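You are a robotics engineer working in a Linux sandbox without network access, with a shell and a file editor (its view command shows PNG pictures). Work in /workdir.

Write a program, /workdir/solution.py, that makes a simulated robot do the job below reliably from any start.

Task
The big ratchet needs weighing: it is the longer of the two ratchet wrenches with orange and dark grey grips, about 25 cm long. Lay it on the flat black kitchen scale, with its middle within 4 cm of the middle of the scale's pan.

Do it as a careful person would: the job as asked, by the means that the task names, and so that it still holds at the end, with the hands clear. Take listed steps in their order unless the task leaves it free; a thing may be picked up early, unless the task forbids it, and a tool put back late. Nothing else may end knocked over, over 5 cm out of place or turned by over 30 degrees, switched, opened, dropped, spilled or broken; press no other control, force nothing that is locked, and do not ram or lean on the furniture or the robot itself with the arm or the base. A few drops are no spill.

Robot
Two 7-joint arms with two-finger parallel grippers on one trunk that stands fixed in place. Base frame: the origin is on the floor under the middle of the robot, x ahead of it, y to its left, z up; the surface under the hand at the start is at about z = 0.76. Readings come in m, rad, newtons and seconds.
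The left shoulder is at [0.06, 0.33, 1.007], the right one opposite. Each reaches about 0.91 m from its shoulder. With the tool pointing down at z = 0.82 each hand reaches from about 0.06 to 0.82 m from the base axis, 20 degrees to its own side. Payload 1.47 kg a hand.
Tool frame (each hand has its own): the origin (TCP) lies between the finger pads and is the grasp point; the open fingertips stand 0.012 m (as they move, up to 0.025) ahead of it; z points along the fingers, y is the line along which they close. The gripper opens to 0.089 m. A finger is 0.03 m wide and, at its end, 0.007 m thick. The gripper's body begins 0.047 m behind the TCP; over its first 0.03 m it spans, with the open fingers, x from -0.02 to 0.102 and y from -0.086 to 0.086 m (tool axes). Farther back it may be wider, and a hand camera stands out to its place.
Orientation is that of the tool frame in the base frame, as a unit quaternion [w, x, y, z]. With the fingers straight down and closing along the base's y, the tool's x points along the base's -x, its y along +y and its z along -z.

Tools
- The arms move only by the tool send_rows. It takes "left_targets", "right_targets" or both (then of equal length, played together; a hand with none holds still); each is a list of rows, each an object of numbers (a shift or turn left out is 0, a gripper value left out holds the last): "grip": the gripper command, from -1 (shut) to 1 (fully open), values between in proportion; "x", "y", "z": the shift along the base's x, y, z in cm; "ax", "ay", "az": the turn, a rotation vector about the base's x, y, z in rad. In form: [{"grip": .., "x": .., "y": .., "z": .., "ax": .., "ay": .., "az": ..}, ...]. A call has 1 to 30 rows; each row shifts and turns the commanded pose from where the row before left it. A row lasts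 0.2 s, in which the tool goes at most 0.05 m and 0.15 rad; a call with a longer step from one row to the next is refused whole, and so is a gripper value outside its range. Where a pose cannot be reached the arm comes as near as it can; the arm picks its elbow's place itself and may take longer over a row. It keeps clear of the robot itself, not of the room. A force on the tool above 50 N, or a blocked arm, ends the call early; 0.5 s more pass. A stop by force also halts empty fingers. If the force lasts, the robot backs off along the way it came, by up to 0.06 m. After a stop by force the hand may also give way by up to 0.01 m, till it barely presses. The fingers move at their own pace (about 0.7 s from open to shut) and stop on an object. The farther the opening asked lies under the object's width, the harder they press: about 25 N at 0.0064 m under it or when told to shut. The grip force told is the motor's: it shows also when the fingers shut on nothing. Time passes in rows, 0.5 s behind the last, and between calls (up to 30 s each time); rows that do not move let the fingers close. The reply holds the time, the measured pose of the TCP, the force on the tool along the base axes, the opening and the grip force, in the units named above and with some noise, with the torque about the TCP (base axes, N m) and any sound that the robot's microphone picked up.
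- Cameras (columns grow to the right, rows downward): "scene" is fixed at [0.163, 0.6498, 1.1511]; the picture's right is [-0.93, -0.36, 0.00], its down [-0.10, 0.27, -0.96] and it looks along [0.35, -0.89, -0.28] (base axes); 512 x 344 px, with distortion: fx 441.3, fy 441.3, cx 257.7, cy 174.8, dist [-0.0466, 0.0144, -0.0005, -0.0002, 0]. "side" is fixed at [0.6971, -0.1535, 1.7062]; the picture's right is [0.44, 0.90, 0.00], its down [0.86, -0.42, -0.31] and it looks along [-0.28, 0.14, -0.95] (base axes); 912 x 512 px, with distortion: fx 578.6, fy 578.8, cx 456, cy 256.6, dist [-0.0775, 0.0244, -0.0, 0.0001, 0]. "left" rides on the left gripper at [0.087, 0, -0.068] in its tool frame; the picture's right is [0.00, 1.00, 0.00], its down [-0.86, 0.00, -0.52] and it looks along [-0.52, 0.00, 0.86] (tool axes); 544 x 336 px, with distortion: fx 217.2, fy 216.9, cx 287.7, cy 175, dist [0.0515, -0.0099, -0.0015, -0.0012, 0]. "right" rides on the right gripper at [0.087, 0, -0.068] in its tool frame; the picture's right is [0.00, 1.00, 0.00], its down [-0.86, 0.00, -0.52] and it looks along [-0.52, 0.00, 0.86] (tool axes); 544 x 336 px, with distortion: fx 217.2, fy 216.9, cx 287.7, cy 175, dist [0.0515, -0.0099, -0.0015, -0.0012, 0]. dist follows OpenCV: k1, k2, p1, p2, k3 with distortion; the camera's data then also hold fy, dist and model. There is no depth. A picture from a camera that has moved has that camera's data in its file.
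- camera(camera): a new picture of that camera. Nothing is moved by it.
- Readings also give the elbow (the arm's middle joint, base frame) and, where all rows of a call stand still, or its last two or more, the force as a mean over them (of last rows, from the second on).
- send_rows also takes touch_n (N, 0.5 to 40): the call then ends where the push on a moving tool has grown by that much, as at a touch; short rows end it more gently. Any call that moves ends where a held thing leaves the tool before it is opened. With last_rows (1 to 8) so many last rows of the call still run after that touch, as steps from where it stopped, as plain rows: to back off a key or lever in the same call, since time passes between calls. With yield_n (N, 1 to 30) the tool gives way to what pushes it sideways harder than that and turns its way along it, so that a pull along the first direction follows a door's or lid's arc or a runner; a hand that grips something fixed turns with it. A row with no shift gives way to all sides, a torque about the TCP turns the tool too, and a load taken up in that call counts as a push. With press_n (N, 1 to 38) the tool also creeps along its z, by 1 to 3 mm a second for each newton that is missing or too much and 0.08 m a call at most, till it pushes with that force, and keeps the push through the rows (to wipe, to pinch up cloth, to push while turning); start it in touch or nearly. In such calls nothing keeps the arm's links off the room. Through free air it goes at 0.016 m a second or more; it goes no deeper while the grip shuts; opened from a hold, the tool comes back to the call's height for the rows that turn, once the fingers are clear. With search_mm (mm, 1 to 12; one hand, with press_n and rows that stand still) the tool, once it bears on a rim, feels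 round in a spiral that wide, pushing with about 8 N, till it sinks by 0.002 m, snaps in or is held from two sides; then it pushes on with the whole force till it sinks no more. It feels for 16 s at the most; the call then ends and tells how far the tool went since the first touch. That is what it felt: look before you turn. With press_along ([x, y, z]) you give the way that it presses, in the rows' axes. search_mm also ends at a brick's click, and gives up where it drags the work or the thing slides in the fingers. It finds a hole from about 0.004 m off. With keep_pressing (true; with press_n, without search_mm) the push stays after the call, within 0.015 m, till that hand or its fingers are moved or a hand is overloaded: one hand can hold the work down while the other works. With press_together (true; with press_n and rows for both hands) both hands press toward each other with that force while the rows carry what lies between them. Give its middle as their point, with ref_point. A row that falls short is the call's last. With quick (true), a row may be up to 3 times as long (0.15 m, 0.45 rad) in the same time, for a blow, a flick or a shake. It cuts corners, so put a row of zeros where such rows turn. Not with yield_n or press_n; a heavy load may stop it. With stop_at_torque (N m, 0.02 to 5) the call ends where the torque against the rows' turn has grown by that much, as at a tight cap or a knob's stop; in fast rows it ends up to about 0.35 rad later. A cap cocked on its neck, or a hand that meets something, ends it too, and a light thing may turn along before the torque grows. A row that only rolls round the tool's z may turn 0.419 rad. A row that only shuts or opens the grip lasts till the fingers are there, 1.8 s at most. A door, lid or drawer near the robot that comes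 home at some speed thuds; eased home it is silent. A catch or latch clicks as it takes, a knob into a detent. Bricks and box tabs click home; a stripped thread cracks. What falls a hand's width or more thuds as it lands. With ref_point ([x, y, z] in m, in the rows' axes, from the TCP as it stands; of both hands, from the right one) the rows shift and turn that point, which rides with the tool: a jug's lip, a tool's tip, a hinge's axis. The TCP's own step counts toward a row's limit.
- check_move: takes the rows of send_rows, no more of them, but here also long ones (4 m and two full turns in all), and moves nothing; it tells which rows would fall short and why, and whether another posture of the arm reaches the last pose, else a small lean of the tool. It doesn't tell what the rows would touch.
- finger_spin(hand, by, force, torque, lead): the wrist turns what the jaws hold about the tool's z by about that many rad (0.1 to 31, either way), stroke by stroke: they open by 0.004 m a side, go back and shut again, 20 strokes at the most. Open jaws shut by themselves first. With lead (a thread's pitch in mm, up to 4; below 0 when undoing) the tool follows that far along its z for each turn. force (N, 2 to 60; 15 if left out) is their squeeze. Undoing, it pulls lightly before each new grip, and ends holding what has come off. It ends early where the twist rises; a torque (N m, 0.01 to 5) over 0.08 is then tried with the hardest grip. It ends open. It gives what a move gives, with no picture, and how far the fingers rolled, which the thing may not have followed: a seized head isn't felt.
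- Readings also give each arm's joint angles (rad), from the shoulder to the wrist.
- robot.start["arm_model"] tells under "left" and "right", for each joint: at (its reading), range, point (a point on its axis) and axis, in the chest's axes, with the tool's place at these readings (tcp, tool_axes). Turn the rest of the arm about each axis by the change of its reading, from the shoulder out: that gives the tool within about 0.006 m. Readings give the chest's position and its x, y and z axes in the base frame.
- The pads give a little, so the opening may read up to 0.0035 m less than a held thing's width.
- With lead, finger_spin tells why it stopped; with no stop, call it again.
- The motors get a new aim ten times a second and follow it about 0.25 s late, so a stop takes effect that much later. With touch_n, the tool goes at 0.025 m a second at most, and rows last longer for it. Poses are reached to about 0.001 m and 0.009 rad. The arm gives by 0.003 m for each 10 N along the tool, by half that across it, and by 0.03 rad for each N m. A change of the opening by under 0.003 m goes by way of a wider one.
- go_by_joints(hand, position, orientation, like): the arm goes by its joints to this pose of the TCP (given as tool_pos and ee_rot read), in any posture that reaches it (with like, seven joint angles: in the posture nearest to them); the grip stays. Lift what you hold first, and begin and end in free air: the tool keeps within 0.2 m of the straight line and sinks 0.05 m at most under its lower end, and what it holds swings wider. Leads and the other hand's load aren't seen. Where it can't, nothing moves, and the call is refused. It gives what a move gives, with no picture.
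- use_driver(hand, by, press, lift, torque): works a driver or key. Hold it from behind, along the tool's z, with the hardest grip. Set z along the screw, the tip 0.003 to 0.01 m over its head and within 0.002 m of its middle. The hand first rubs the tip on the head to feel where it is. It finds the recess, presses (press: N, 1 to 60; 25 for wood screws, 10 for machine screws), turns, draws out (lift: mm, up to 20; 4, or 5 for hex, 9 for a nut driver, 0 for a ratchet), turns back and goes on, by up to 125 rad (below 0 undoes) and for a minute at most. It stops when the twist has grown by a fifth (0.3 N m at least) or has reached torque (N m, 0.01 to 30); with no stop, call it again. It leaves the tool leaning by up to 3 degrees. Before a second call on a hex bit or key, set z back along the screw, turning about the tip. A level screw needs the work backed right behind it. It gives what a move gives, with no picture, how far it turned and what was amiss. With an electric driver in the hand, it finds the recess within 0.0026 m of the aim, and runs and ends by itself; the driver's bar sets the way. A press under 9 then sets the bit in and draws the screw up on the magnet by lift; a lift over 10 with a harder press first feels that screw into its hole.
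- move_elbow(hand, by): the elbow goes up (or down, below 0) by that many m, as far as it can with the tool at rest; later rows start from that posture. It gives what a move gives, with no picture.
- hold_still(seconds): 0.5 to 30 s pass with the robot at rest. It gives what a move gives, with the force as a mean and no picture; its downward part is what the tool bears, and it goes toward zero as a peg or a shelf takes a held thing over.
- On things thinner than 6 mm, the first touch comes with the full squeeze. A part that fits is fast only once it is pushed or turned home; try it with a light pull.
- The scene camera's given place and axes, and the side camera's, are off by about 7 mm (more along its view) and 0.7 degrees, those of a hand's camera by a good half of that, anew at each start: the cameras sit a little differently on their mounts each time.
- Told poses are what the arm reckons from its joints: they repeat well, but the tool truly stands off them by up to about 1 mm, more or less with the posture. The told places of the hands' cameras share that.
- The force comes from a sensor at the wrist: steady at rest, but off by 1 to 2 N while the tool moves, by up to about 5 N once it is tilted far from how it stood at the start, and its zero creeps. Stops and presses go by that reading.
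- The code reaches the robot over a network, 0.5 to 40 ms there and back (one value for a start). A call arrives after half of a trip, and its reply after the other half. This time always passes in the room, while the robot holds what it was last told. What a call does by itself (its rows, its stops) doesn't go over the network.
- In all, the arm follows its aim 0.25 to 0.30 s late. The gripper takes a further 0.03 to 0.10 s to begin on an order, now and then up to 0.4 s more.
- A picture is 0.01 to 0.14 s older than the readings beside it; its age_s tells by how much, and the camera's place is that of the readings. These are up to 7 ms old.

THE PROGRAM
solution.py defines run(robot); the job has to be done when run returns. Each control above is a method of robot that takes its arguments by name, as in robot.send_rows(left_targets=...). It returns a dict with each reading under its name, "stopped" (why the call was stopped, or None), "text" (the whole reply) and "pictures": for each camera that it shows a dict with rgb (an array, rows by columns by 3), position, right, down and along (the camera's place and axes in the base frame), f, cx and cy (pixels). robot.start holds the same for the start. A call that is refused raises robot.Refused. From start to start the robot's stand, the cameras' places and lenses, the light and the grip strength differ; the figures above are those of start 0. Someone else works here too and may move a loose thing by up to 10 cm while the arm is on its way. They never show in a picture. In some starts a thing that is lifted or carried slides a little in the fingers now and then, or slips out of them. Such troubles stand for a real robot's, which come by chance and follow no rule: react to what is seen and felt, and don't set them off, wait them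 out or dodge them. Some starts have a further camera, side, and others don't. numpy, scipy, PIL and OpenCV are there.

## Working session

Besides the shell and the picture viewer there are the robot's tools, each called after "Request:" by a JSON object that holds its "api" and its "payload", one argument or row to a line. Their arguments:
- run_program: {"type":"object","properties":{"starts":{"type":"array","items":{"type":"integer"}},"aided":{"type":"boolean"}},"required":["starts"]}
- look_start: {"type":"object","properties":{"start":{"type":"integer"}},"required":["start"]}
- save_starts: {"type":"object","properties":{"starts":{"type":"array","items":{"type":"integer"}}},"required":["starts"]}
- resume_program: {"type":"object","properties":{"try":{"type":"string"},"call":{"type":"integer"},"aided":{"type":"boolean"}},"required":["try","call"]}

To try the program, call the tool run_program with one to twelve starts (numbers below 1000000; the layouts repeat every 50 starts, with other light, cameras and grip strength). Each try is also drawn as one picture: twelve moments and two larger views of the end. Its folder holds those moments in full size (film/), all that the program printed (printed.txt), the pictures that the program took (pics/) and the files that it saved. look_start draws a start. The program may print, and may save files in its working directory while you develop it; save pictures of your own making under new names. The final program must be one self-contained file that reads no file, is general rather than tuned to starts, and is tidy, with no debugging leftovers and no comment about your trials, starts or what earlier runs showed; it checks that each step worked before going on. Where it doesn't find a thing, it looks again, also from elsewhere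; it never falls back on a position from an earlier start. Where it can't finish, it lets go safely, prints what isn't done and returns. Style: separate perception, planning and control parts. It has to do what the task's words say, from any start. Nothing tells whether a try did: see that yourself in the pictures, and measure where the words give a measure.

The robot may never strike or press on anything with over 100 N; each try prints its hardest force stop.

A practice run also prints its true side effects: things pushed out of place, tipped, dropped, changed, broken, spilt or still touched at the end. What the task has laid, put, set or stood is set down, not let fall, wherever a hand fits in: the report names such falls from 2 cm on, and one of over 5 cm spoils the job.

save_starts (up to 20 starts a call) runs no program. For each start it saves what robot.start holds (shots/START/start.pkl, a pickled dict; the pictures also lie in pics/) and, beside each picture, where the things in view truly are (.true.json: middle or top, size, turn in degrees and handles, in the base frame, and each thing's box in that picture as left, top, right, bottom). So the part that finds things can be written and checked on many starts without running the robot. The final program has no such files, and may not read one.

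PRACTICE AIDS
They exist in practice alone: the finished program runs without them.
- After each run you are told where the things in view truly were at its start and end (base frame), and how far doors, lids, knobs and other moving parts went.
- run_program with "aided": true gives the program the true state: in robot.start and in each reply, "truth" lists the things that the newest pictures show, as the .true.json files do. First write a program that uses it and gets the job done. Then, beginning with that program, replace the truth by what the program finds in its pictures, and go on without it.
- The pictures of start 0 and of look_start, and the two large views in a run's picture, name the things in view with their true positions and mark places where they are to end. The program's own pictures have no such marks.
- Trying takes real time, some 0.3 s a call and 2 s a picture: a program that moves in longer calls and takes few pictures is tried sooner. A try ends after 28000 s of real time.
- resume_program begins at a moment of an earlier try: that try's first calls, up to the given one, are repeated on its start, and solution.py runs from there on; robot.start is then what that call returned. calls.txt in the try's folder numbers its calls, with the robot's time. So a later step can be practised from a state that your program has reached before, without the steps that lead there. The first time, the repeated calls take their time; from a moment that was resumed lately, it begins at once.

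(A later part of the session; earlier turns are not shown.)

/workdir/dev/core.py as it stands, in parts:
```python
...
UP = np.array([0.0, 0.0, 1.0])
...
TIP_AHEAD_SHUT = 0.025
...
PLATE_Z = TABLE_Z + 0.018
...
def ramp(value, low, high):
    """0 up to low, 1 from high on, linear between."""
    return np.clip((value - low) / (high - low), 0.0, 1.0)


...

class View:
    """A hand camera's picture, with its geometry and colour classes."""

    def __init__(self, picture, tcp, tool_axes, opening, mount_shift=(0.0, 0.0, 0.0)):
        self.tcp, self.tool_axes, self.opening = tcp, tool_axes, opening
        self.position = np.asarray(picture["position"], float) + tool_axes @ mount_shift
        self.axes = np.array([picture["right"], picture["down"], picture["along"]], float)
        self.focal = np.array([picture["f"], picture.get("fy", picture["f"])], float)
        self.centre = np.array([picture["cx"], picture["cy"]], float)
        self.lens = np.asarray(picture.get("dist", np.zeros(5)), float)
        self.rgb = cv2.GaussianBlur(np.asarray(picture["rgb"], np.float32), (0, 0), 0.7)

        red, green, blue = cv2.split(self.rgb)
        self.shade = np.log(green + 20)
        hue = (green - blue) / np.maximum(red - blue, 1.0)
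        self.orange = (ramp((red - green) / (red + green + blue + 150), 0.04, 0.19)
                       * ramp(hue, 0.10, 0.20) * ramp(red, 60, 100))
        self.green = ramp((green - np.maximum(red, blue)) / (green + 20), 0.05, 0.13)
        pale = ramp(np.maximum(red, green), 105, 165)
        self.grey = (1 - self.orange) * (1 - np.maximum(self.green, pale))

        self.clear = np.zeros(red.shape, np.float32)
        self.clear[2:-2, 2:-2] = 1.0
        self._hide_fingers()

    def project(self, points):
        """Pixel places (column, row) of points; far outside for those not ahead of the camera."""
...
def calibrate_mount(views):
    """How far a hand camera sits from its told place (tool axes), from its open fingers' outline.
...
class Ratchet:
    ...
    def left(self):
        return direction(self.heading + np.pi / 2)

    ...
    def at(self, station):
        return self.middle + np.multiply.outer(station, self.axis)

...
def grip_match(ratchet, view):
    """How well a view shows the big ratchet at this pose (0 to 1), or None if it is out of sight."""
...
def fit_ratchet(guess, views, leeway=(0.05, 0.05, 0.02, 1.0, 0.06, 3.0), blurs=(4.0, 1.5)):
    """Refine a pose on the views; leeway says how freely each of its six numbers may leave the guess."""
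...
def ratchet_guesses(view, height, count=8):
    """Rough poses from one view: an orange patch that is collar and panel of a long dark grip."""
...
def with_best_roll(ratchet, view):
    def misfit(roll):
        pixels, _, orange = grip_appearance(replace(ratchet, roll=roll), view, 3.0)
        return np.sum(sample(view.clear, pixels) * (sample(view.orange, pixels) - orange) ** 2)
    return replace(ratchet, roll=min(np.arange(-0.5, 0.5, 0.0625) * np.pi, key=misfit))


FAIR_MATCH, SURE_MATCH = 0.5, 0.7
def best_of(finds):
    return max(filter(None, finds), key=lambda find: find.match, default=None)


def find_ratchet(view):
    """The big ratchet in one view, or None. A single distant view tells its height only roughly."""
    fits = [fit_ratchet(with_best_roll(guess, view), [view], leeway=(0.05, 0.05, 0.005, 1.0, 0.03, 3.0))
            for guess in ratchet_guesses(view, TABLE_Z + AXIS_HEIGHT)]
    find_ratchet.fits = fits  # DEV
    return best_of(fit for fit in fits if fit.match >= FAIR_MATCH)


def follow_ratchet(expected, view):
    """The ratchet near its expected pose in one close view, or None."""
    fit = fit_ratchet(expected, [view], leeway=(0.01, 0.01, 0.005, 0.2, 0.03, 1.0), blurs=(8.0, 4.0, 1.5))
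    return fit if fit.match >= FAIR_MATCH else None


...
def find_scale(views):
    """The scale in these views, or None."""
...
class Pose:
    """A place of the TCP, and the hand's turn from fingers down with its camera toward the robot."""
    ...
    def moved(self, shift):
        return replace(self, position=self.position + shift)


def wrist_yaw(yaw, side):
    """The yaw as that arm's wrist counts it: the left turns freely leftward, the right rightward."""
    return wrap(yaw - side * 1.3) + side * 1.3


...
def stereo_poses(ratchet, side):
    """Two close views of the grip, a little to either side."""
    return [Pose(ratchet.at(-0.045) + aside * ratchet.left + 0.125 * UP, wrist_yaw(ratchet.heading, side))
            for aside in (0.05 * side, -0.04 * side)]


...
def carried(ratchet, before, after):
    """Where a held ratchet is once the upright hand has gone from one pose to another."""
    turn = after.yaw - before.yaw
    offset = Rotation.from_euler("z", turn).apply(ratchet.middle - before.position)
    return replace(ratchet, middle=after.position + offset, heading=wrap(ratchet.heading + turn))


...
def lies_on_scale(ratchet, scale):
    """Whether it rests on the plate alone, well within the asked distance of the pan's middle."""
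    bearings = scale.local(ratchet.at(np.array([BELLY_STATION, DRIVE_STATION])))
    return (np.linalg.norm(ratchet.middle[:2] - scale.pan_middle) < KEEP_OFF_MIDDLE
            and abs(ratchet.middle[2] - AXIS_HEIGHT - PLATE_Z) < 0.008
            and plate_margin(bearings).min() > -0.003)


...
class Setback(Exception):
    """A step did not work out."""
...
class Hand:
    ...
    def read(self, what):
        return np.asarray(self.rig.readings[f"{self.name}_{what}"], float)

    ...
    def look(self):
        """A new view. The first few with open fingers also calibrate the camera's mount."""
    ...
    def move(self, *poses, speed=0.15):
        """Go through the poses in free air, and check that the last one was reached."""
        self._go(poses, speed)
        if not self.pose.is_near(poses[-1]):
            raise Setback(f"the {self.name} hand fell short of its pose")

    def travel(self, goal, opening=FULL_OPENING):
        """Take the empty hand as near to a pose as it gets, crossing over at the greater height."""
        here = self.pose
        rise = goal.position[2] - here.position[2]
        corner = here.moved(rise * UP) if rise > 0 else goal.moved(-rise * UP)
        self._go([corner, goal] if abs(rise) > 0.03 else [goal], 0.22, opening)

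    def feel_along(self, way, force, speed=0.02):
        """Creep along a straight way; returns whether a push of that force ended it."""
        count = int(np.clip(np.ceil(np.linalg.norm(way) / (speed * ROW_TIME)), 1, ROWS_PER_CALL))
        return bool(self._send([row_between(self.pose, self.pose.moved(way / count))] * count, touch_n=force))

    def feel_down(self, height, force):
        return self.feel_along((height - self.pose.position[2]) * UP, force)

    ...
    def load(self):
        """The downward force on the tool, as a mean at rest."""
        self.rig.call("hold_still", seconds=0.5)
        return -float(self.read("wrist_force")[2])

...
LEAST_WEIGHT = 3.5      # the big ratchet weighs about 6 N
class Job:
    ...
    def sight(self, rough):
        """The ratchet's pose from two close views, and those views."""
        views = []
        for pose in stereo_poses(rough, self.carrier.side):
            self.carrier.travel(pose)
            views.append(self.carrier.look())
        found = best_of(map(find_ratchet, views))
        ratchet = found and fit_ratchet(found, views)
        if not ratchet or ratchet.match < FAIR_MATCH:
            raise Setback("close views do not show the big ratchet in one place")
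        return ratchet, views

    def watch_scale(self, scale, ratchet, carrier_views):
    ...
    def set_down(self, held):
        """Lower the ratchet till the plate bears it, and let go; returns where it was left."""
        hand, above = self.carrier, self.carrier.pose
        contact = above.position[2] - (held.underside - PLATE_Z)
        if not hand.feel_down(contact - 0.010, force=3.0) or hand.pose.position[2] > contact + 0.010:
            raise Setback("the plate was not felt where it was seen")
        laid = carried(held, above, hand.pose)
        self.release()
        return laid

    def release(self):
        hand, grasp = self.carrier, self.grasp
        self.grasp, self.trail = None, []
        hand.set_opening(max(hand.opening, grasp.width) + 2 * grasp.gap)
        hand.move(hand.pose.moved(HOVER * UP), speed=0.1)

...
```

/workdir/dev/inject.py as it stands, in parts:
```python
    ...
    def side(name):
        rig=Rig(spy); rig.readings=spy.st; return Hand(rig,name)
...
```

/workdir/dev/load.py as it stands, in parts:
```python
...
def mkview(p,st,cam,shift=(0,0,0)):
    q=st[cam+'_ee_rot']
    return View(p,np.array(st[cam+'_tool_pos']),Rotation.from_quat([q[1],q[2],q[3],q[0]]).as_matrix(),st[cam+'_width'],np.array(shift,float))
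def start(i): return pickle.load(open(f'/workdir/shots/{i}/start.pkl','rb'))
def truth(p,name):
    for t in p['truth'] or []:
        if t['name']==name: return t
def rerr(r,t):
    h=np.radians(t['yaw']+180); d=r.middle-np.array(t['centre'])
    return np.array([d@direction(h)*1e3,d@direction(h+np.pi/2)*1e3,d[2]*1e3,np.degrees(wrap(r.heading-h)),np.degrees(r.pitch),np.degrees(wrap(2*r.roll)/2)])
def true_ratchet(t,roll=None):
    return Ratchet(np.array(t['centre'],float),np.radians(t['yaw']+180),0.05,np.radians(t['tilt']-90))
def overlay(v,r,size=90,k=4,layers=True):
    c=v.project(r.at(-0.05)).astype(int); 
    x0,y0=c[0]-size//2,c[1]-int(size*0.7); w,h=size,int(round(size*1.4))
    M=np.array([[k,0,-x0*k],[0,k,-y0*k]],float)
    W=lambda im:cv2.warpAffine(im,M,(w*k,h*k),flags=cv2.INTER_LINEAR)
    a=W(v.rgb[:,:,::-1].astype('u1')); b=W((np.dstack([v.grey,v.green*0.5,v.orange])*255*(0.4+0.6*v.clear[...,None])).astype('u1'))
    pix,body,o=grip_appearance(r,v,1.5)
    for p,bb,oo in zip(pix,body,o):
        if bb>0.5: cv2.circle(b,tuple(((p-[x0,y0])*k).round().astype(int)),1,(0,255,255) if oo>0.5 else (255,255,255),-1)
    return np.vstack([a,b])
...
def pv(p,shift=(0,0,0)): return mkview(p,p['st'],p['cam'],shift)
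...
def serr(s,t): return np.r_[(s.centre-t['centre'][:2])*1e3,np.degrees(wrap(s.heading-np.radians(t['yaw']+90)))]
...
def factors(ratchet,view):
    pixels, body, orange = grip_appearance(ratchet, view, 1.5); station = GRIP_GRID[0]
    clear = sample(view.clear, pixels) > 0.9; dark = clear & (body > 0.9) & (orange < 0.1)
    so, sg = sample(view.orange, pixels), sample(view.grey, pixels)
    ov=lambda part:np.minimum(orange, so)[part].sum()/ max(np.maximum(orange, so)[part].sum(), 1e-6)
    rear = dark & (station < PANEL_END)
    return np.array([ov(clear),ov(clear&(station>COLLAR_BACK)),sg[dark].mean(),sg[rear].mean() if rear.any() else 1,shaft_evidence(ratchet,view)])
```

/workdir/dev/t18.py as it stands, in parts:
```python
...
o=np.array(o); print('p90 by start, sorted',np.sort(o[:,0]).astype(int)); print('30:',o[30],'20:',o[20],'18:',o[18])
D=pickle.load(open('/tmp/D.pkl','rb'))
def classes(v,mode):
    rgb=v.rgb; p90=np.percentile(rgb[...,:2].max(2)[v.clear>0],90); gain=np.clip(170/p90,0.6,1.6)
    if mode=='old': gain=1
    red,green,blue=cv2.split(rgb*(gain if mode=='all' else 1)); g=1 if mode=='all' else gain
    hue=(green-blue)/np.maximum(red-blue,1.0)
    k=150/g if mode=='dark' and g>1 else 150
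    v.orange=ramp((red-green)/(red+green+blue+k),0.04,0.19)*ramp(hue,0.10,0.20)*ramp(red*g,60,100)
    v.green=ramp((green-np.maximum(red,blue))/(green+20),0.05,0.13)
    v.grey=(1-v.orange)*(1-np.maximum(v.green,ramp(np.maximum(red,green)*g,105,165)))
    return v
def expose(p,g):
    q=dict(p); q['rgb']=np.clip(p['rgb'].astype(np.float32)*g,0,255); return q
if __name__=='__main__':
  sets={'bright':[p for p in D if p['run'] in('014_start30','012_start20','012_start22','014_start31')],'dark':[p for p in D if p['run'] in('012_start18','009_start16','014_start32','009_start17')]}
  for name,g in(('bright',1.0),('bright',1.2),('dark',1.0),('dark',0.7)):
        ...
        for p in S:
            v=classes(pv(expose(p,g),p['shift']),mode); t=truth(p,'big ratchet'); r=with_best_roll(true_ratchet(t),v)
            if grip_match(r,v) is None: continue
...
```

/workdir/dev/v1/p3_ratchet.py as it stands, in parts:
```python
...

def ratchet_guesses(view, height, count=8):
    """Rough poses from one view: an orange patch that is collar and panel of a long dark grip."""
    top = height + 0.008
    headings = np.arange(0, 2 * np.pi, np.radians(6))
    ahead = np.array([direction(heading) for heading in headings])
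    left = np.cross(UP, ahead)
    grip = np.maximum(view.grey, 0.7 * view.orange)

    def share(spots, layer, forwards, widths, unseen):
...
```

```bash
cd /workdir/dev; export OMP_NUM_THREADS=1 OPENBLAS_NUM_THREADS=1; cat > t19.py <<'E'
from load import *
import sys
D=pickle.load(open('/tmp/D.pkl','rb'))
src=open('t18.py').read(); exec(src[src.index('def classes'):src.index("if __name__")])
S=[p for p in D if p['run'] in('014_start30','012_start20','012_start22','014_start31') and p['cam']=='left' and p['tag'] in('sight','pick_up','carry','survey')]
R=[]
for g in(1.0,1.2):
  out=[]
  for p in S:
    v=classes(pv(expose(p,g),p['shift']),'thr'); t=truth(p,'big ratchet'); r=with_best_roll(true_ratchet(t),v)
    if grip_match(r,v) is None: continue
    f=fit_ratchet(r,[v],leeway=(0.01,0.01,0.005,0.2,0.03,1.0),blurs=(4.0,1.5)); out.append((f.match,p,v,f))
  out.sort(key=lambda x:x[0])
  for m,p,v,f in out[:5]:
    c=v.project(f.at(-0.031)).astype(int); k=v.project(f.at(-0.10)).astype(int)
    print(g,p['run'],p['j'],p['tag'],round(m,2),factors(f,v),'collar',v.rgb[c[1],c[0]].round(),'rear',v.rgb[max(k[1],0),k[0]].round())
  R+=[overlay(v,f,110,2) for m,p,v,f in out[:4]]
cv2.imwrite('z.png',np.hstack(R))
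E
python t19.py
```

```text
1.0 012_start20 12 survey 0.5 [0.38  0.613 0.998 0.998 1.   ] collar [69. 65. 59.] rear [74. 73. 66.]
1.0 014_start30 22 survey 0.5 [0.371 0.479 0.998 0.995 1.   ] collar [87. 65. 48.] rear [94. 86. 71.]
1.0 014_start30 8 sight 0.54 [0.431 0.496 0.939 0.946 1.   ] collar [162. 109.  70.] rear [116. 104.  86.]
1.0 014_start30 9 sight 0.58 [0.464 0.558 0.988 0.973 1.   ] collar [125.  67.  39.] rear [78. 70. 58.]
1.0 014_start31 14 survey 0.67 [0.601 0.79  0.998 0.997 0.904] collar [69. 50. 37.] rear [62. 57. 44.]
1.2 014_start30 8 sight 0.29 [0.26  0.347 0.939 0.886 1.   ] collar [119.  83.  60.] rear [124. 112.  91.]
1.2 014_start30 22 survey 0.35 [0.285 0.362 0.989 0.98  0.9  ] collar [89. 69. 52.] rear [113. 103.  85.]
1.2 014_start30 9 sight 0.45 [0.381 0.488 0.975 0.943 1.   ] collar [133.  66.  36.] rear [94. 85. 69.]
1.2 014_start30 26 sight 0.47 [0.35  0.401 0.987 0.971 1.   ] collar [125.  95.  70.] rear [125. 113.  93.]
1.2 014_start30 18 pick_up 0.49 [0.398 0.496 0.99  0.961 1.   ] collar [255. 129.  40.] rear [80. 75. 66.]
```

View /workdir/dev/z.png

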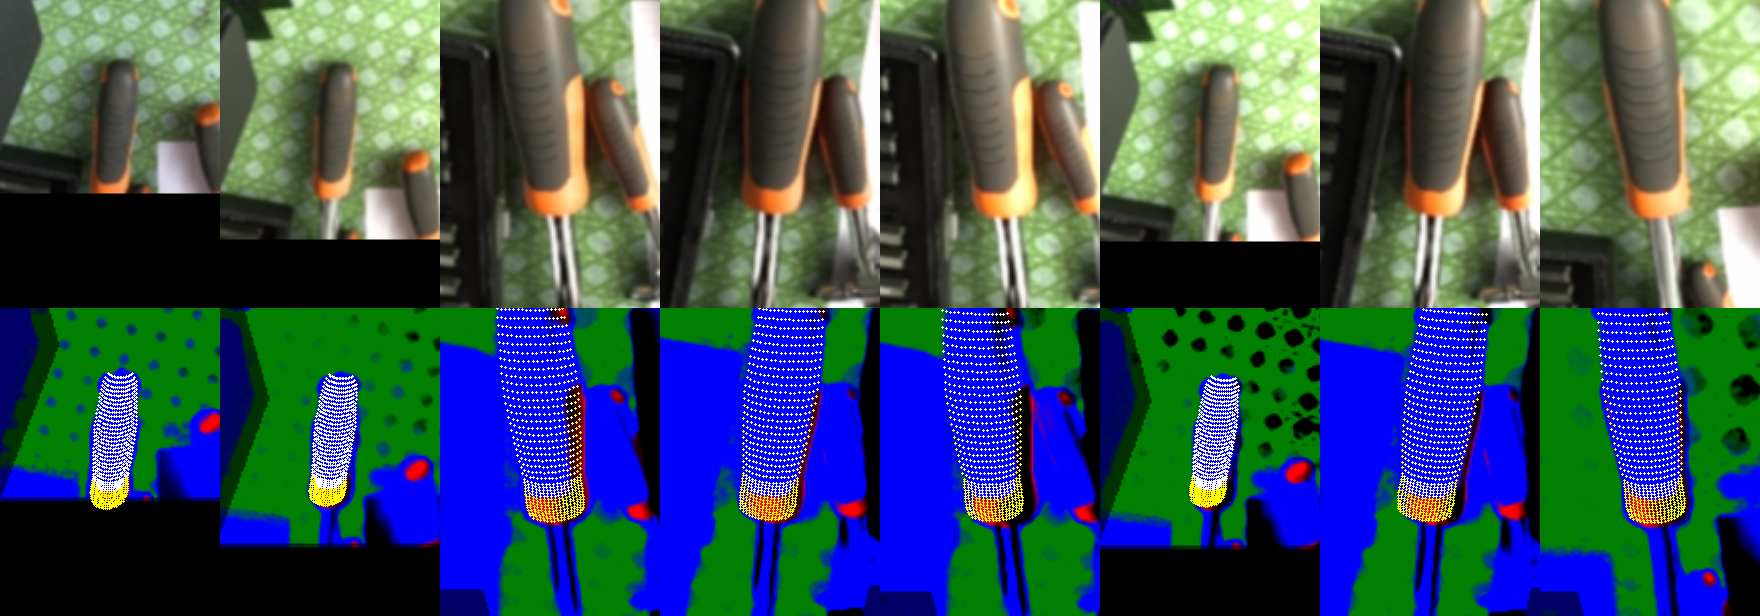

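```bash
cd /workdir/dev; export OMP_NUM_THREADS=1 OPENBLAS_NUM_THREADS=1; cat > t20.py <<'E'
from load import *
import sys
D=pickle.load(open('/tmp/D.pkl','rb'))
def expose(p,g):
    q=dict(p); q['rgb']=np.clip(p['rgb'].astype(np.float32)*g,0,255); return q
p=[p for p in D if p['run']=='014_start30' and p['j']==8][0]
v=pv(p,p['shift']); r=true_ratchet(truth(p,'big ratchet'))
for s in(-0.075,-0.05,-0.03):
    a,b=v.project(r.at(s)-0.004*r.left),v.project(r.at(s)+0.02*r.left)
    print(s,[tuple(v.rgb[int(y),int(x)].astype(int).tolist()) for x,y in np.linspace(a,b,9)])
def classes(v,mode):
    k,lo,hi=mode
    red,green,blue=cv2.split(v.rgb); gain=np.clip(170/np.percentile(np.maximum(red,green),90),0.6,1.6)
    red=red+k*ramp(red,lo,hi)*np.clip(np.minimum(green-blue,3*(red-green)),0,None)
    red,green,blue=red*gain,green*gain,blue*gain
    hue=(green-blue)/np.maximum(red-blue,1.0)
    v.orange=ramp((red-green)/(red+green+blue+150),0.04,0.19)*ramp(hue,0.10,0.20)*ramp(red,60,100)
    v.green=ramp((green-np.maximum(red,blue))/(green+20),0.05,0.13)
    v.grey=(1-v.orange)*(1-np.maximum(v.green,ramp(np.maximum(red,green),105,165)))
    return v
sets={'bright':[p for p in D if p['run'] in('014_start30','012_start20','012_start22','014_start31')],'mid':[p for p in D if p['run'] in('014_start33','013_start29','009_start15','013_start27')]}
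for name,g in(('bright',1.0),('bright',1.2),('mid',1.0)):
    S=[p for p in sets[name] if p['cam']=='left' and p['tag'] in('sight','pick_up','carry','survey')]
    for mode in((0,220,250),(1.0,220,250),(1.5,220,250),(1.5,190,245)):
        M=[];E=[]
        for p in S:
            v=classes(pv(expose(p,g),p['shift']),mode); t=truth(p,'big ratchet'); r=with_best_roll(true_ratchet(t),v)
            if grip_match(r,v) is None: continue
            f=fit_ratchet(r,[v],leeway=(0.01,0.01,0.005,0.2,0.03,1.0),blurs=(4.0,1.5)); M.append(f.match); E.append(rerr(f,t)[:4])
        print(name,g,mode,len(M),'match',np.percentile(M,(0,10,50)),'rms',np.sqrt(np.mean(np.square(E),0)).round(1),'bias',np.mean(E,0).round(1),flush=True)
E
time python t20.py
```

```text
-0.075 [(85, 81, 69), (102, 94, 80), (105, 98, 83), (123, 115, 100), (145, 128, 109), (251, 214, 151), (254, 216, 143), (252, 188, 111), (88, 32, 10)]
-0.05 [(75, 71, 61), (88, 83, 71), (102, 95, 81), (114, 104, 89), (146, 116, 88), (252, 202, 134), (254, 185, 103), (148, 85, 38), (56, 32, 17)]
-0.03 [(102, 72, 53), (113, 83, 62), (155, 113, 79), (245, 203, 146), (254, 229, 165), (254, 219, 150), (254, 195, 116), (175, 121, 62), (78, 79, 42)]
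bright 1.0 (0, 220, 250) 62 match [0.45  0.643 0.866] rms [2.5 1.5 3.3 0.9] bias [ 1.1  0.1  1.2 -0.3]
bright 1.0 (1.0, 220, 250) 62 match [0.481 0.746 0.872] rms [2.5 1.5 3.3 0.8] bias [ 0.9  0.4  1.5 -0.1]
bright 1.0 (1.5, 220, 250) 62 match [0.48  0.752 0.873] rms [2.4 1.5 3.3 0.8] bias [ 0.9  0.5  1.5 -0.1]
bright 1.0 (1.5, 190, 245) 62 match [0.486 0.764 0.874] rms [2.4 1.6 3.4 0.8] bias [ 0.8  0.6  1.8 -0. ]
bright 1.2 (0, 220, 250) 62 match [0.271 0.52  0.832] rms [3.  2.  3.8 1.2] bias [ 1.4 -0.6  0.4 -0.6]
bright 1.2 (1.0, 220, 250) 62 match [0.53  0.729 0.873] rms [2.4 1.5 3.4 0.8] bias [ 1.   0.4  1.5 -0.1]
bright 1.2 (1.5, 220, 250) 62 match [0.547 0.73  0.874] rms [2.4 1.6 3.4 0.7] bias [ 0.9  0.5  1.8 -0.1]
bright 1.2 (1.5, 190, 245) 62 match [0.555 0.744 0.868] rms [2.4 1.7 3.6 0.8] bias [0.8 0.6 2.1 0. ]
mid 1.0 (0, 220, 250) 54 match [0.491 0.728 0.864] rms [2.8 1.7 3.4 1.3] bias [ 1.5  0.8 -0.3  0.6]
mid 1.0 (1.0, 220, 250) 54 match [0.529 0.753 0.864] rms [2.6 1.5 3.1 0.9] bias [ 1.4  0.9 -0.2  0.5]
mid 1.0 (1.5, 220, 250) 54 match [0.531 0.759 0.864] rms [2.6 1.4 3.1 0.9] bias [ 1.3  0.9 -0.1  0.5]
mid 1.0 (1.5, 190, 245) 54 match [0.544 0.765 0.865] rms [2.5 1.5 3.  0.9] bias [ 1.3  1.  -0.   0.5]
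real	1m10.973s
user	1m9.603s
sys	0m0.426s
```

```bash
cd /workdir/dev; export OMP_NUM_THREADS=1 OPENBLAS_NUM_THREADS=1; python - <<'E'
def sub(f,a,b):
    s=open(f).read(); assert s.count(a)==1,(f,a,s.count(a)); open(f,'w').write(s.replace(a,b))
s=open('p2_view.py').read()
a=s.index("        red, green, blue = cv2.split(self.rgb)"); b=s.index("        self.clear[2:-2")
s=s[:a]+'''        self.shade = np.log(self.rgb[..., 1] + 20)
        self.orange, self.grey = colour_classes(self.rgb)
        self.clear = np.zeros(self.shade.shape, np.float32)
'''+s[b:]
s=s.replace('''class View:
''','''def colour_classes(rgb):
    """How orange and how dark grey each pixel is (0 to 1), whatever the exposure."""
    red, green, blue = cv2.split(rgb)
    gain = np.clip(170 / max(np.percentile(np.maximum(red, green), 90), 1.0), 0.6, 1.6)
    lost_red = 1.5 * ramp(red, 200, 250) * np.maximum(np.minimum(green - blue, 3 * (red - green)), 0)
    red, green, blue = gain * (red + lost_red), gain * green, gain * blue

    hue = (green - blue) / np.maximum(red - blue, 1.0)
    orange = ramp((red - green) / (red + green + blue + 150), 0.04, 0.19) * ramp(hue, 0.10, 0.20) * ramp(red, 60, 100)
    greenish = ramp((green - np.maximum(red, blue)) / (green + 20), 0.05, 0.13)
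    pale = ramp(np.maximum(red, green), 105, 165)
    return orange, (1 - orange) * (1 - np.maximum(greenish, pale))


class View:
''')
open('p2_view.py','w').write(s)
sub('load.py','v.green*0.5','v.grey*0')
sub('p5_plan.py','''    """Two close views of the grip, a little to either side."""
    return [Pose(ratchet.at(-0.045) + aside * ratchet.left + 0.125 * UP, wrist_yaw(ratchet.heading, side))
            for aside in (0.05 * side, -0.04 * side)]
''','''    """Close views of the grip, from its two sides in turn."""
    return [Pose(ratchet.at(station) + side * aside * ratchet.left + above * UP, wrist_yaw(ratchet.heading, side))
            for station, aside, above in ((-0.045, 0.05, 0.125), (-0.045, -0.04, 0.125),
                                          (-0.015, 0.03, 0.110), (-0.025, -0.06, 0.150))]
''')
sub('p5_plan.py',"PLATE_Z) < 0.008","PLATE_Z) < 0.012")
sub('p6_hands.py',"force, speed=0.02)","force, speed=0.012)")
sub('p7_job.py','''        """The ratchet's pose from two close views, and those views."""
        views = []
        for pose in stereo_poses(rough, self.carrier.side):
            self.carrier.travel(pose)
            views.append(self.carrier.look())
        found = best_of(map(find_ratchet, views))
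        ratchet = found and fit_ratchet(found, views)
        if not ratchet or ratchet.match < FAIR_MATCH:
            raise Setback("close views do not show the big ratchet in one place")
        return ratchet, views
''','''        """The ratchet's pose from the first two close views that agree on it, and those views."""
        views = []
        for pose in stereo_poses(rough, self.carrier.side):
            self.carrier.travel(pose)
            views = [*views[-1:], self.carrier.look()]
            ratchet = len(views) == 2 and locate_ratchet(views)
            if ratchet:
                return ratchet, views
        raise Setback("close views do not show the big ratchet in one place")
''')
sub('p3_ratchet.py','''def follow_ratchet(''','''def locate_ratchet(views):
    """The big ratchet where several close views show it together, or None."""
    found = best_of(map(find_ratchet, views))
    fit = found and fit_ratchet(found, views)
    return fit if fit and fit.match >= FAIR_MATCH else None


def follow_ratchet(''')
sub('p7_job.py','''        """Lower the ratchet till the plate bears it, and let go; returns where it was left."""
        hand, above = self.carrier, self.carrier.pose
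        contact = above.position[2] - (held.underside - PLATE_Z)
        if not hand.feel_down(contact - 0.010, force=3.0) or hand.pose.position[2] > contact + 0.010:
            raise Setback("the plate was not felt where it was seen")
        laid = carried(held, above, hand.pose)
        self.release()
        return laid
''','''        """Lower the ratchet till the plate bears its weight, and let go; returns where it was left."""
        hand, above = self.carrier, self.carrier.pose
        full_load = hand.load()
        for _ in range(3):
            hand.feel_down(PLATE_Z + TIP_AHEAD_SHUT - 0.004, force=4.0)
            hand.move(hand.pose.moved(-0.0015 * UP))    # a touch leaves the hand barely pressing
            if full_load - hand.load() > LEAST_WEIGHT / 2:
                laid = carried(held, above, hand.pose)
                self.release()
                return laid
        raise Setback("the plate did not take the ratchet's weight")
''')
E
cat > t21.py <<'E'
from load import *
import core,sys
D=pickle.load(open('/tmp/D.pkl','rb'))
def expose(p,g):
    q=dict(p); q['rgb']=np.clip(p['rgb'].astype(np.float32)*g,0,255); return q
runs=sorted({p['run'] for p in D if int(p['run'][:3])>=8})
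for g in map(float,sys.argv[1:]):
  T=[];F=[];miss=0;SC=[]
  for run in runs:
    S=[p for p in D if p['run']==run and p['j']<=9 and p['tag'] in('survey','sight')]
    for p in S:
        v=pv(expose(p,g),p['shift']); t=truth(p,'big ratchet'); find_ratchet(v); best=0
        for f in find_ratchet.fits:
            e=rerr(f,t)
            if np.abs(e[:2]).max()<25 and abs(e[3])<15: best=max(best,f.match)
            else: F.append((round(f.match,2),run,p['j'],p['cam'],e[:4].round().tolist()))
        if p['cam']=='left' and p['j']>=6: T.append((round(best,2),run,p['j']))
    P=pickle.load(open(f'/workdir/runs/{run}/explore.pkl','rb')); sh={p['cam']:p['shift'] for p in D if p['run']==run}
    if len(sh)==2:
        find_scale([pv(expose(P[j],g),sh[P[j]['cam']]) for j in(4,5)]); b=find_scale.best
        SC.append((round(b.match,2),run,np.abs(serr(b,truth(P[5],'kitchen scale'))).max().round()))
  print('gain',g,'true',len(T),sorted(T)[:4],np.percentile([t[0] for t in T],(10,50)))
  print('  false',sorted(F)[-4:]); print('  scale',len(SC),sorted(SC)[:3],'max err',max(s[2] for s in SC),flush=True)
E
time python t21.py 1.0 1.25 0.7
```

```text
gain 1.0 true 60 [(0, '014_start33', 8), (0.69, '014_start33', 6), (0.77, '014_start30', 9), (0.78, '013_start23', 9)] [0.82 0.89]
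  false [(0.52, '013_start29', 6, 'left', [67.0, 180.0, -9.0, 177.0]), (0.52, '014_start33', 9, 'right', [-2.0, 26.0, -0.0, 30.0]), (0.53, '009_start16', 6, 'left', [66.0, 182.0, -8.0, 176.0]), (0.54, '014_start30', 7, 'right', [28.0, 81.0, -3.0, -129.0])]
  scale 21 [(0.68, '013_start27', np.float64(2.0)), (0.69, '014_start32', np.float64(3.0)), (0.69, '014_start33', np.float64(4.0))] max err 4.0
gain 1.25 true 60 [(0, '014_start30', 8), (0, '014_start33', 8), (0.69, '014_start30', 9), (0.73, '014_start33', 6)] [0.82 0.88]
  false [(0.52, '012_start22', 6, 'left', [70.0, 182.0, -8.0, 174.0]), (0.53, '009_start16', 6, 'left', [66.0, 182.0, -8.0, 176.0]), (0.53, '013_start29', 6, 'left', [66.0, 179.0, -8.0, 175.0]), (0.58, '014_start30', 7, 'right', [28.0, 81.0, -3.0, -129.0])]
  scale 21 [(0.68, '013_start27', np.float64(2.0)), (0.69, '014_start32', np.float64(3.0)), (0.69, '014_start33', np.float64(4.0))] max err 4.0
gain 0.7 true 60 [(0, '014_start30', 6), (0, '014_start30', 8), (0, '014_start33', 8), (0.55, '014_start30', 9)] [0.725 0.885]
  false [(0.52, '013_start29', 6, 'left', [67.0, 179.0, -9.0, 177.0]), (0.52, '013_start29', 6, 'left', [67.0, 180.0, -9.0, 177.0]), (0.53, '009_start16', 6, 'left', [66.0, 182.0, -8.0, 176.0]), (0.54, '014_start30', 7, 'right', [28.0, 80.0, -2.0, -129.0])]
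  scale 21 [(0.66, '013_start27', np.float64(2.0)), (0.68, '014_start32', np.float64(3.0)), (0.68, '014_start33', np.float64(4.0))] max err 4.0
real	7m21.364s
user	7m11.564s
sys	0m2.202s
```

```bash
cd /workdir/dev; export OMP_NUM_THREADS=1 OPENBLAS_NUM_THREADS=1; cat > t22.py <<'E'
from load import *
D=pickle.load(open('/tmp/D.pkl','rb'))
def expose(p,g):
    q=dict(p); q['rgb']=np.clip(p['rgb'].astype(np.float32)*g,0,255); return q
ims=[]
for run,j,g in(('014_start33',8,1),('014_start33',6,1),('014_start30',8,1.25)):
    p=[p for p in D if p['run']==run and p['j']==j][0]; v=pv(expose(p,g),p['shift']); t=truth(p,'big ratchet')
    r=with_best_roll(true_ratchet(t),v); print(run,j,p['tag'],grip_match(r,v),factors(r,v),[ (round(x.match,2),rerr(x,t)[:4].round().tolist()) for x in ratchet_guesses(v,0.778)][:4])
    ims.append(np.vstack([v.rgb[:,:,::-1].astype('u1'),(np.dstack([v.grey,v.grey*0,v.orange])*255*(0.4+0.6*v.clear[...,None])).astype('u1')]))
cv2.imwrite('z.png',np.hstack(ims))
E
python t22.py
```

```text
014_start33 8 survey None [ 0.  0. nan  1.  1.] [(np.float64(0.27), [-81.0, 72.0, 0.0, -75.0]), (np.float64(0.24), [-94.0, 72.0, 0.0, -99.0]), (np.float64(0.19), [63.0, 190.0, 0.0, 135.0]), (np.float64(0.18), [102.0, 142.0, 0.0, -57.0])]
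014_start33 6 survey 0.6852273585008315 [0.554 0.599 0.985 0.975 1.   ] [(np.float64(0.74), [63.0, 187.0, 0.0, 141.0]), (np.float64(0.63), [71.0, 194.0, 0.0, 117.0]), (np.float64(0.56), [57.0, 175.0, 0.0, 165.0]), (np.float64(0.33), [13.0, 137.0, 0.0, 159.0])]
014_start30 8 sight 0.343455898143559 [0.364 0.418 0.827 0.818 1.   ] [(np.float64(0.26), [-80.0, 61.0, 0.0, -87.0]), (np.float64(0.2), [71.0, 109.0, 0.0, -45.0]), (np.float64(0.2), [21.0, 145.0, 0.0, 153.0]), (np.float64(0.19), [10.0, 126.0, 0.0, -177.0])]/workdir/dev/load.py:49: RuntimeWarning: Mean of empty slice.
  return np.array([ov(clear),ov(clear&(station>COLLAR_BACK)),sg[dark].mean(),sg[rear].mean() if rear.any() else 1,shaft_evidence(ratchet,view)])
numpy/_core/_methods.py:144: RuntimeWarning: invalid value encountered in divide
  ret = ret.dtype.type(ret / rcount)
```

View /workdir/dev/z.png

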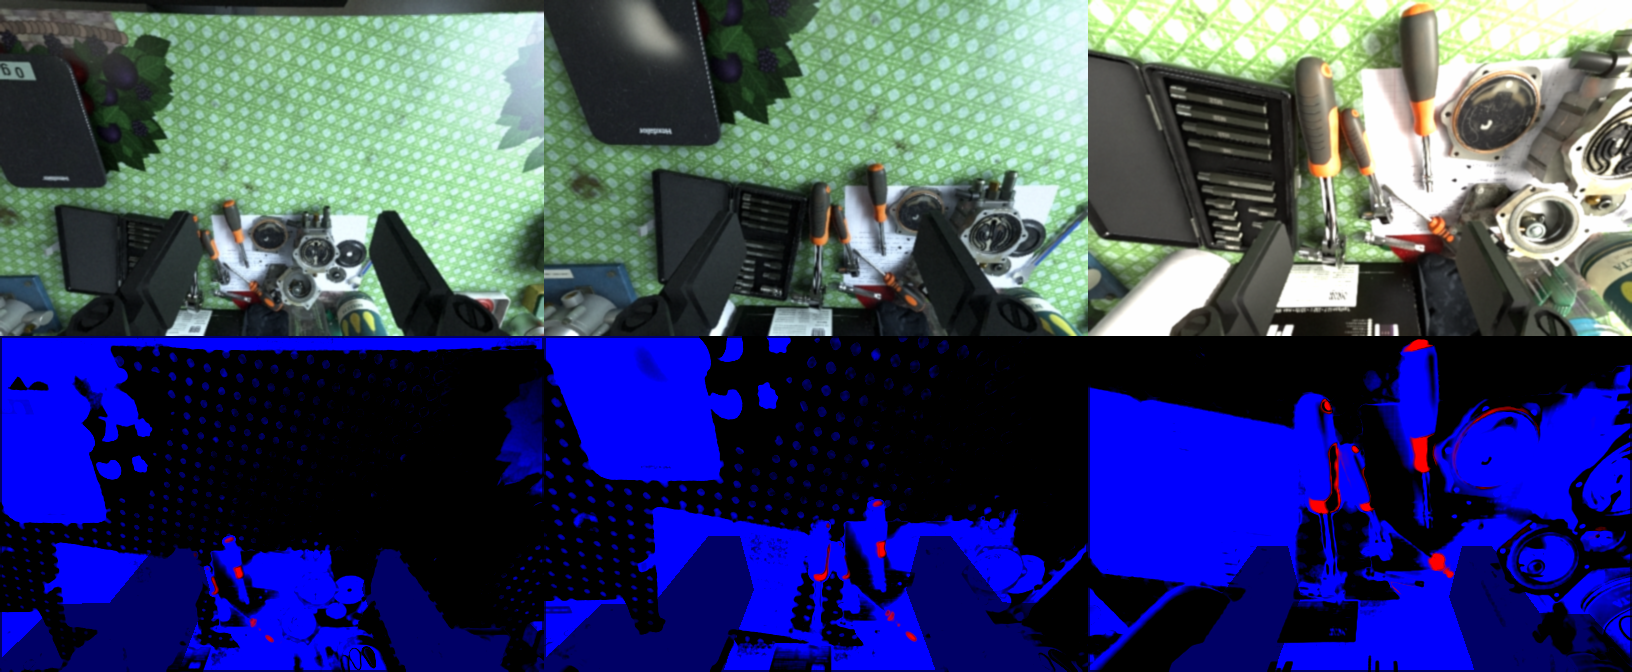

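Request:
{"api": "save_starts", "payload": {
  "starts": [200,201,202,203,204,205,206,207,208,209,210,211,212,213,214,215,216,217,218,219]
}}

```text
shots/200: start.pkl, pics/000_scene.true.json, pics/000_right.true.json, pics/000_left.true.json, pics/000_side.true.json
shots/201: start.pkl, pics/000_scene.true.json, pics/000_right.true.json, pics/000_left.true.json, pics/000_side.true.json
shots/202: start.pkl, pics/000_scene.true.json, pics/000_right.true.json, pics/000_left.true.json, pics/000_side.true.json
shots/203: start.pkl, pics/000_scene.true.json, pics/000_right.true.json, pics/000_left.true.json, pics/000_side.true.json
shots/204: start.pkl, pics/000_scene.true.json, pics/000_right.true.json, pics/000_left.true.json, pics/000_side.true.json
shots/205: start.pkl, pics/000_scene.true.json, pics/000_right.true.json, pics/000_left.true.json, pics/000_side.true.json
shots/206: start.pkl, pics/000_scene.true.json, pics/000_right.true.json, pics/000_left.true.json, pics/000_side.true.json
shots/207: start.pkl, pics/000_scene.true.json, pics/000_right.true.json, pics/000_left.true.json, pics/000_side.true.json
shots/208: start.pkl, pics/000_scene.true.json, pics/000_right.true.json, pics/000_left.true.json, pics/000_side.true.json
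shots/209: start.pkl, pics/000_scene.true.json, pics/000_right.true.json, pics/000_left.true.json, pics/000_side.true.json
shots/210: start.pkl, pics/000_scene.true.json, pics/000_right.true.json, pics/000_left.true.json, pics/000_side.true.json
shots/211: start.pkl, pics/000_scene.true.json, pics/000_right.true.json, pics/000_left.true.json, pics/000_side.true.json
shots/212: start.pkl, pics/000_scene.true.json, pics/000_right.true.json, pics/000_left.true.json, pics/000_side.true.json
shots/213: start.pkl, pics/000_scene.true.json, pics/000_right.true.json, pics/000_left.true.json, pics/000_side.true.json
shots/214: start.pkl, pics/000_scene.true.json, pics/000_right.true.json, pics/000_left.true.json, pics/000_side.true.json
shots/215: start.pkl, pics/000_scene.true.json, pics/000_right.true.json, pics/000_left.true.json, pics/000_side.true.json
shots/216: start.pkl, pics/000_scene.true.json, pics/000_right.true.json, pics/000_left.true.json, pics/000_side.true.json
shots/217: start.pkl, pics/000_scene.true.json, pics/000_right.true.json, pics/000_left.true.json, pics/000_side.true.json
shots/218: start.pkl, pics/000_scene.true.json, pics/000_right.true.json, pics/000_left.true.json, pics/000_side.true.json
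shots/219: start.pkl, pics/000_scene.true.json, pics/000_right.true.json, pics/000_left.true.json, pics/000_side.true.json
```

```bash
cd /workdir/dev; sed -i 's/def ratchet_guesses(view, height, count=8)/def ratchet_guesses(view, height, count=12)/' p3_ratchet.py
```

```text
(no output)
```

Request:
{"api": "save_starts", "payload": {
  "starts": [220,221,222,223,224,225,226,227,228,229,230,231,232,233,234,235,236,237,238,239]
}}

```text
shots/220: start.pkl, pics/000_scene.true.json, pics/000_right.true.json, pics/000_left.true.json, pics/000_side.true.json
shots/221: start.pkl, pics/000_scene.true.json, pics/000_right.true.json, pics/000_left.true.json, pics/000_side.true.json
shots/222: start.pkl, pics/000_scene.true.json, pics/000_right.true.json, pics/000_left.true.json, pics/000_side.true.json
shots/223: start.pkl, pics/000_scene.true.json, pics/000_right.true.json, pics/000_left.true.json, pics/000_side.true.json
shots/224: start.pkl, pics/000_scene.true.json, pics/000_right.true.json, pics/000_left.true.json, pics/000_side.true.json
shots/225: start.pkl, pics/000_scene.true.json, pics/000_right.true.json, pics/000_left.true.json, pics/000_side.true.json
shots/226: start.pkl, pics/000_scene.true.json, pics/000_right.true.json, pics/000_left.true.json, pics/000_side.true.json
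shots/227: start.pkl, pics/000_scene.true.json, pics/000_right.true.json, pics/000_left.true.json, pics/000_side.true.json
shots/228: start.pkl, pics/000_scene.true.json, pics/000_right.true.json, pics/000_left.true.json, pics/000_side.true.json
shots/229: start.pkl, pics/000_scene.true.json, pics/000_right.true.json, pics/000_left.true.json, pics/000_side.true.json
shots/230: start.pkl, pics/000_scene.true.json, pics/000_right.true.json, pics/000_left.true.json, pics/000_side.true.json
shots/231: start.pkl, pics/000_scene.true.json, pics/000_right.true.json, pics/000_left.true.json, pics/000_side.true.json
shots/232: start.pkl, pics/000_scene.true.json, pics/000_right.true.json, pics/000_left.true.json, pics/000_side.true.json
shots/233: start.pkl, pics/000_scene.true.json, pics/000_right.true.json, pics/000_left.true.json, pics/000_side.true.json
shots/234: start.pkl, pics/000_scene.true.json, pics/000_right.true.json, pics/000_left.true.json, pics/000_side.true.json
shots/235: start.pkl, pics/000_scene.true.json, pics/000_right.true.json, pics/000_left.true.json, pics/000_side.true.json
shots/236: start.pkl, pics/000_scene.true.json, pics/000_right.true.json, pics/000_left.true.json, pics/000_side.true.json
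shots/237: start.pkl, pics/000_scene.true.json, pics/000_right.true.json, pics/000_left.true.json, pics/000_side.true.json
shots/238: start.pkl, pics/000_scene.true.json, pics/000_right.true.json, pics/000_left.true.json, pics/000_side.true.json
shots/239: start.pkl, pics/000_scene.true.json, pics/000_right.true.json, pics/000_left.true.json, pics/000_side.true.json
```

Request:
{"api": "save_starts", "payload": {
  "starts": [240,241,242,243,244,245,246,247,248,249,250,251,252,253,254,255,256,257,258,259]
}}

```text
shots/240: start.pkl, pics/000_scene.true.json, pics/000_right.true.json, pics/000_left.true.json, pics/000_side.true.json
shots/241: start.pkl, pics/000_scene.true.json, pics/000_right.true.json, pics/000_left.true.json, pics/000_side.true.json
shots/242: start.pkl, pics/000_scene.true.json, pics/000_right.true.json, pics/000_left.true.json, pics/000_side.true.json
shots/243: start.pkl, pics/000_scene.true.json, pics/000_right.true.json, pics/000_left.true.json, pics/000_side.true.json
shots/244: start.pkl, pics/000_scene.true.json, pics/000_right.true.json, pics/000_left.true.json, pics/000_side.true.json
shots/245: start.pkl, pics/000_scene.true.json, pics/000_right.true.json, pics/000_left.true.json, pics/000_side.true.json
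shots/246: start.pkl, pics/000_scene.true.json, pics/000_right.true.json, pics/000_left.true.json, pics/000_side.true.json
shots/247: start.pkl, pics/000_scene.true.json, pics/000_right.true.json, pics/000_left.true.json, pics/000_side.true.json
shots/248: start.pkl, pics/000_scene.true.json, pics/000_right.true.json, pics/000_left.true.json, pics/000_side.true.json
shots/249: start.pkl, pics/000_scene.true.json, pics/000_right.true.json, pics/000_left.true.json, pics/000_side.true.json
shots/250: start.pkl, pics/000_scene.true.json, pics/000_right.true.json, pics/000_left.true.json, pics/000_side.true.json
shots/251: start.pkl, pics/000_scene.true.json, pics/000_right.true.json, pics/000_left.true.json, pics/000_side.true.json
shots/252: start.pkl, pics/000_scene.true.json, pics/000_right.true.json, pics/000_left.true.json, pics/000_side.true.json
shots/253: start.pkl, pics/000_scene.true.json, pics/000_right.true.json, pics/000_left.true.json, pics/000_side.true.json
shots/254: start.pkl, pics/000_scene.true.json, pics/000_right.true.json, pics/000_left.true.json, pics/000_side.true.json
shots/255: start.pkl, pics/000_scene.true.json, pics/000_right.true.json, pics/000_left.true.json, pics/000_side.true.json
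shots/256: start.pkl, pics/000_scene.true.json, pics/000_right.true.json, pics/000_left.true.json, pics/000_side.true.json
shots/257: start.pkl, pics/000_scene.true.json, pics/000_right.true.json, pics/000_left.true.json, pics/000_side.true.json
shots/258: start.pkl, pics/000_scene.true.json, pics/000_right.true.json, pics/000_left.true.json, pics/000_side.true.json
shots/259: start.pkl, pics/000_scene.true.json, pics/000_right.true.json, pics/000_left.true.json, pics/000_side.true.json
```

Request:
{"api": "save_starts", "payload": {
  "starts": [260,261,262,263,264,265,266,267,268,269,270,271,272,273,274,275,276,277,278,279]
}}

```text
shots/260: start.pkl, pics/000_scene.true.json, pics/000_right.true.json, pics/000_left.true.json, pics/000_side.true.json
shots/261: start.pkl, pics/000_scene.true.json, pics/000_right.true.json, pics/000_left.true.json, pics/000_side.true.json
shots/262: start.pkl, pics/000_scene.true.json, pics/000_right.true.json, pics/000_left.true.json, pics/000_side.true.json
shots/263: start.pkl, pics/000_scene.true.json, pics/000_right.true.json, pics/000_left.true.json, pics/000_side.true.json
shots/264: start.pkl, pics/000_scene.true.json, pics/000_right.true.json, pics/000_left.true.json, pics/000_side.true.json
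shots/265: start.pkl, pics/000_scene.true.json, pics/000_right.true.json, pics/000_left.true.json, pics/000_side.true.json
shots/266: start.pkl, pics/000_scene.true.json, pics/000_right.true.json, pics/000_left.true.json, pics/000_side.true.json
shots/267: start.pkl, pics/000_scene.true.json, pics/000_right.true.json, pics/000_left.true.json, pics/000_side.true.json
shots/268: start.pkl, pics/000_scene.true.json, pics/000_right.true.json, pics/000_left.true.json, pics/000_side.true.json
shots/269: start.pkl, pics/000_scene.true.json, pics/000_right.true.json, pics/000_left.true.json, pics/000_side.true.json
shots/270: start.pkl, pics/000_scene.true.json, pics/000_right.true.json, pics/000_left.true.json, pics/000_side.true.json
shots/271: start.pkl, pics/000_scene.true.json, pics/000_right.true.json, pics/000_left.true.json, pics/000_side.true.json
shots/272: start.pkl, pics/000_scene.true.json, pics/000_right.true.json, pics/000_left.true.json, pics/000_side.true.json
shots/273: start.pkl, pics/000_scene.true.json, pics/000_right.true.json, pics/000_left.true.json, pics/000_side.true.json
shots/274: start.pkl, pics/000_scene.true.json, pics/000_right.true.json, pics/000_left.true.json, pics/000_side.true.json
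shots/275: start.pkl, pics/000_scene.true.json, pics/000_right.true.json, pics/000_left.true.json, pics/000_side.true.json
shots/276: start.pkl, pics/000_scene.true.json, pics/000_right.true.json, pics/000_left.true.json, pics/000_side.true.json
shots/277: start.pkl, pics/000_scene.true.json, pics/000_right.true.json, pics/000_left.true.json, pics/000_side.true.json
shots/278: start.pkl, pics/000_scene.true.json, pics/000_right.true.json, pics/000_left.true.json, pics/000_side.true.json
shots/279: start.pkl, pics/000_scene.true.json, pics/000_right.true.json, pics/000_left.true.json, pics/000_side.true.json
```

```bash
cd /workdir/dev; export OMP_NUM_THREADS=1 OPENBLAS_NUM_THREADS=1; cat > t23.py <<'E'
from load import *
ids=list(range(40))+list(range(200,280)); rows=[]
for i in ids:
    S=start(i); im=np.asarray(S['pictures']['left']['rgb']).astype(np.float32); top=im[:200]
    g=(top[...,1]>top[...,0]+8)&(top[...,1]>top[...,2]+8); c=np.median(top[g],0)
    gr=im.mean(2); lap=np.abs(cv2.Laplacian(cv2.GaussianBlur(gr,(0,0),0.5),cv2.CV_32F))
    v=mkview(S['pictures']['left'],S,'left'); fin=(v.clear==0)&(gr<50); fin[:5]=fin[-5:]=False
    rows.append((c[1],(im[...,1]>250).mean(),np.log(c[0]/c[2]),np.log(c[1]**2/c[0]/c[2])/2,np.percentile(lap,99)/c[1],np.median(lap[fin]),np.linalg.norm(calibrate_mount([v]))))
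A=np.array(rows); ids=np.array(ids)
for k,n in enumerate('table clipped warm greenness sharp noise mount'.split()):
    o=np.argsort(A[:,k]); print(n,'low',[(int(ids[j]),round(float(A[j,k]),3)) for j in o[:3]],'med',round(float(np.median(A[:,k])),3),'high',[(int(ids[j]),round(float(A[j,k]),3)) for j in o[-4:]])
print('30',A[30],'33',A[33])
E
python t23.py
```

```text
table low [(16, 128.0), (18, 131.0), (205, 138.0)] med 174.0 high [(270, 220.0), (11, 220.0), (221, 238.0), (237, 239.0)]
clipped low [(6, 0.0), (5, 0.0), (13, 0.0)] med 0.002 high [(270, 0.13), (11, 0.175), (221, 0.233), (237, 0.254)]
warm low [(265, -0.043), (245, -0.033), (33, -0.024)] med 0.198 high [(4, 0.318), (225, 0.321), (202, 0.325), (272, 0.357)]
greenness low [(234, 0.277), (243, 0.28), (20, 0.282)] med 0.316 high [(34, 0.35), (265, 0.367), (270, 0.37), (0, 0.396)]
sharp low [(35, 0.141), (39, 0.143), (238, 0.144)] med 0.295 high [(275, 0.507), (203, 0.543), (201, 0.566), (243, 0.566)]
noise low [(239, 1.155), (216, 1.311), (27, 1.323)] med 2.307 high [(2, 3.861), (264, 3.883), (267, 3.988), (38, 4.273)]
mount low [(255, 0.002), (38, 0.002), (252, 0.002)] med 0.007 high [(207, 0.015), (209, 0.015), (20, 0.016), (34, 0.016)]
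30 [210.      0.101   0.213   0.306   0.268   2.418   0.009] 33 [172.      0.     -0.024   0.323   0.343   2.792   0.006]
```

```bash
cd /workdir/dev; cat p[0-9]_*.py harness2.py > ../solution.py; cat > summ2.py <<'E'
import sys,glob,re
for f in sorted(glob.glob(f'/workdir/runs/{sys.argv[1]}_*/notes.txt')):
    L=open(f).read().split('\n'); m=lambda pat:[float(x) for l in L if re.search(pat,l) for x in re.findall(r' m(\d\.\d\d)',l)]
    z=[int(x) for l in L if 'follow' in l for x in re.findall(r' z([+-]\d+)',l)]
    print(f.split('/')[-2],'lookouts',sum('survey find_ratchet' in l for l in L)//2,'survey',max(m('survey find_ratchet'),default=0),'stereo',m('sight done'),'follow',min(m('follow'),default=0),sum('follow_ratchet none' in l for l in L),'z',min(z,default=0),max(z,default=0),'scale',min(m('find_scale'),default=0),sum('find_scale none' in l for l in L))
E
```

```text
(no output)
```

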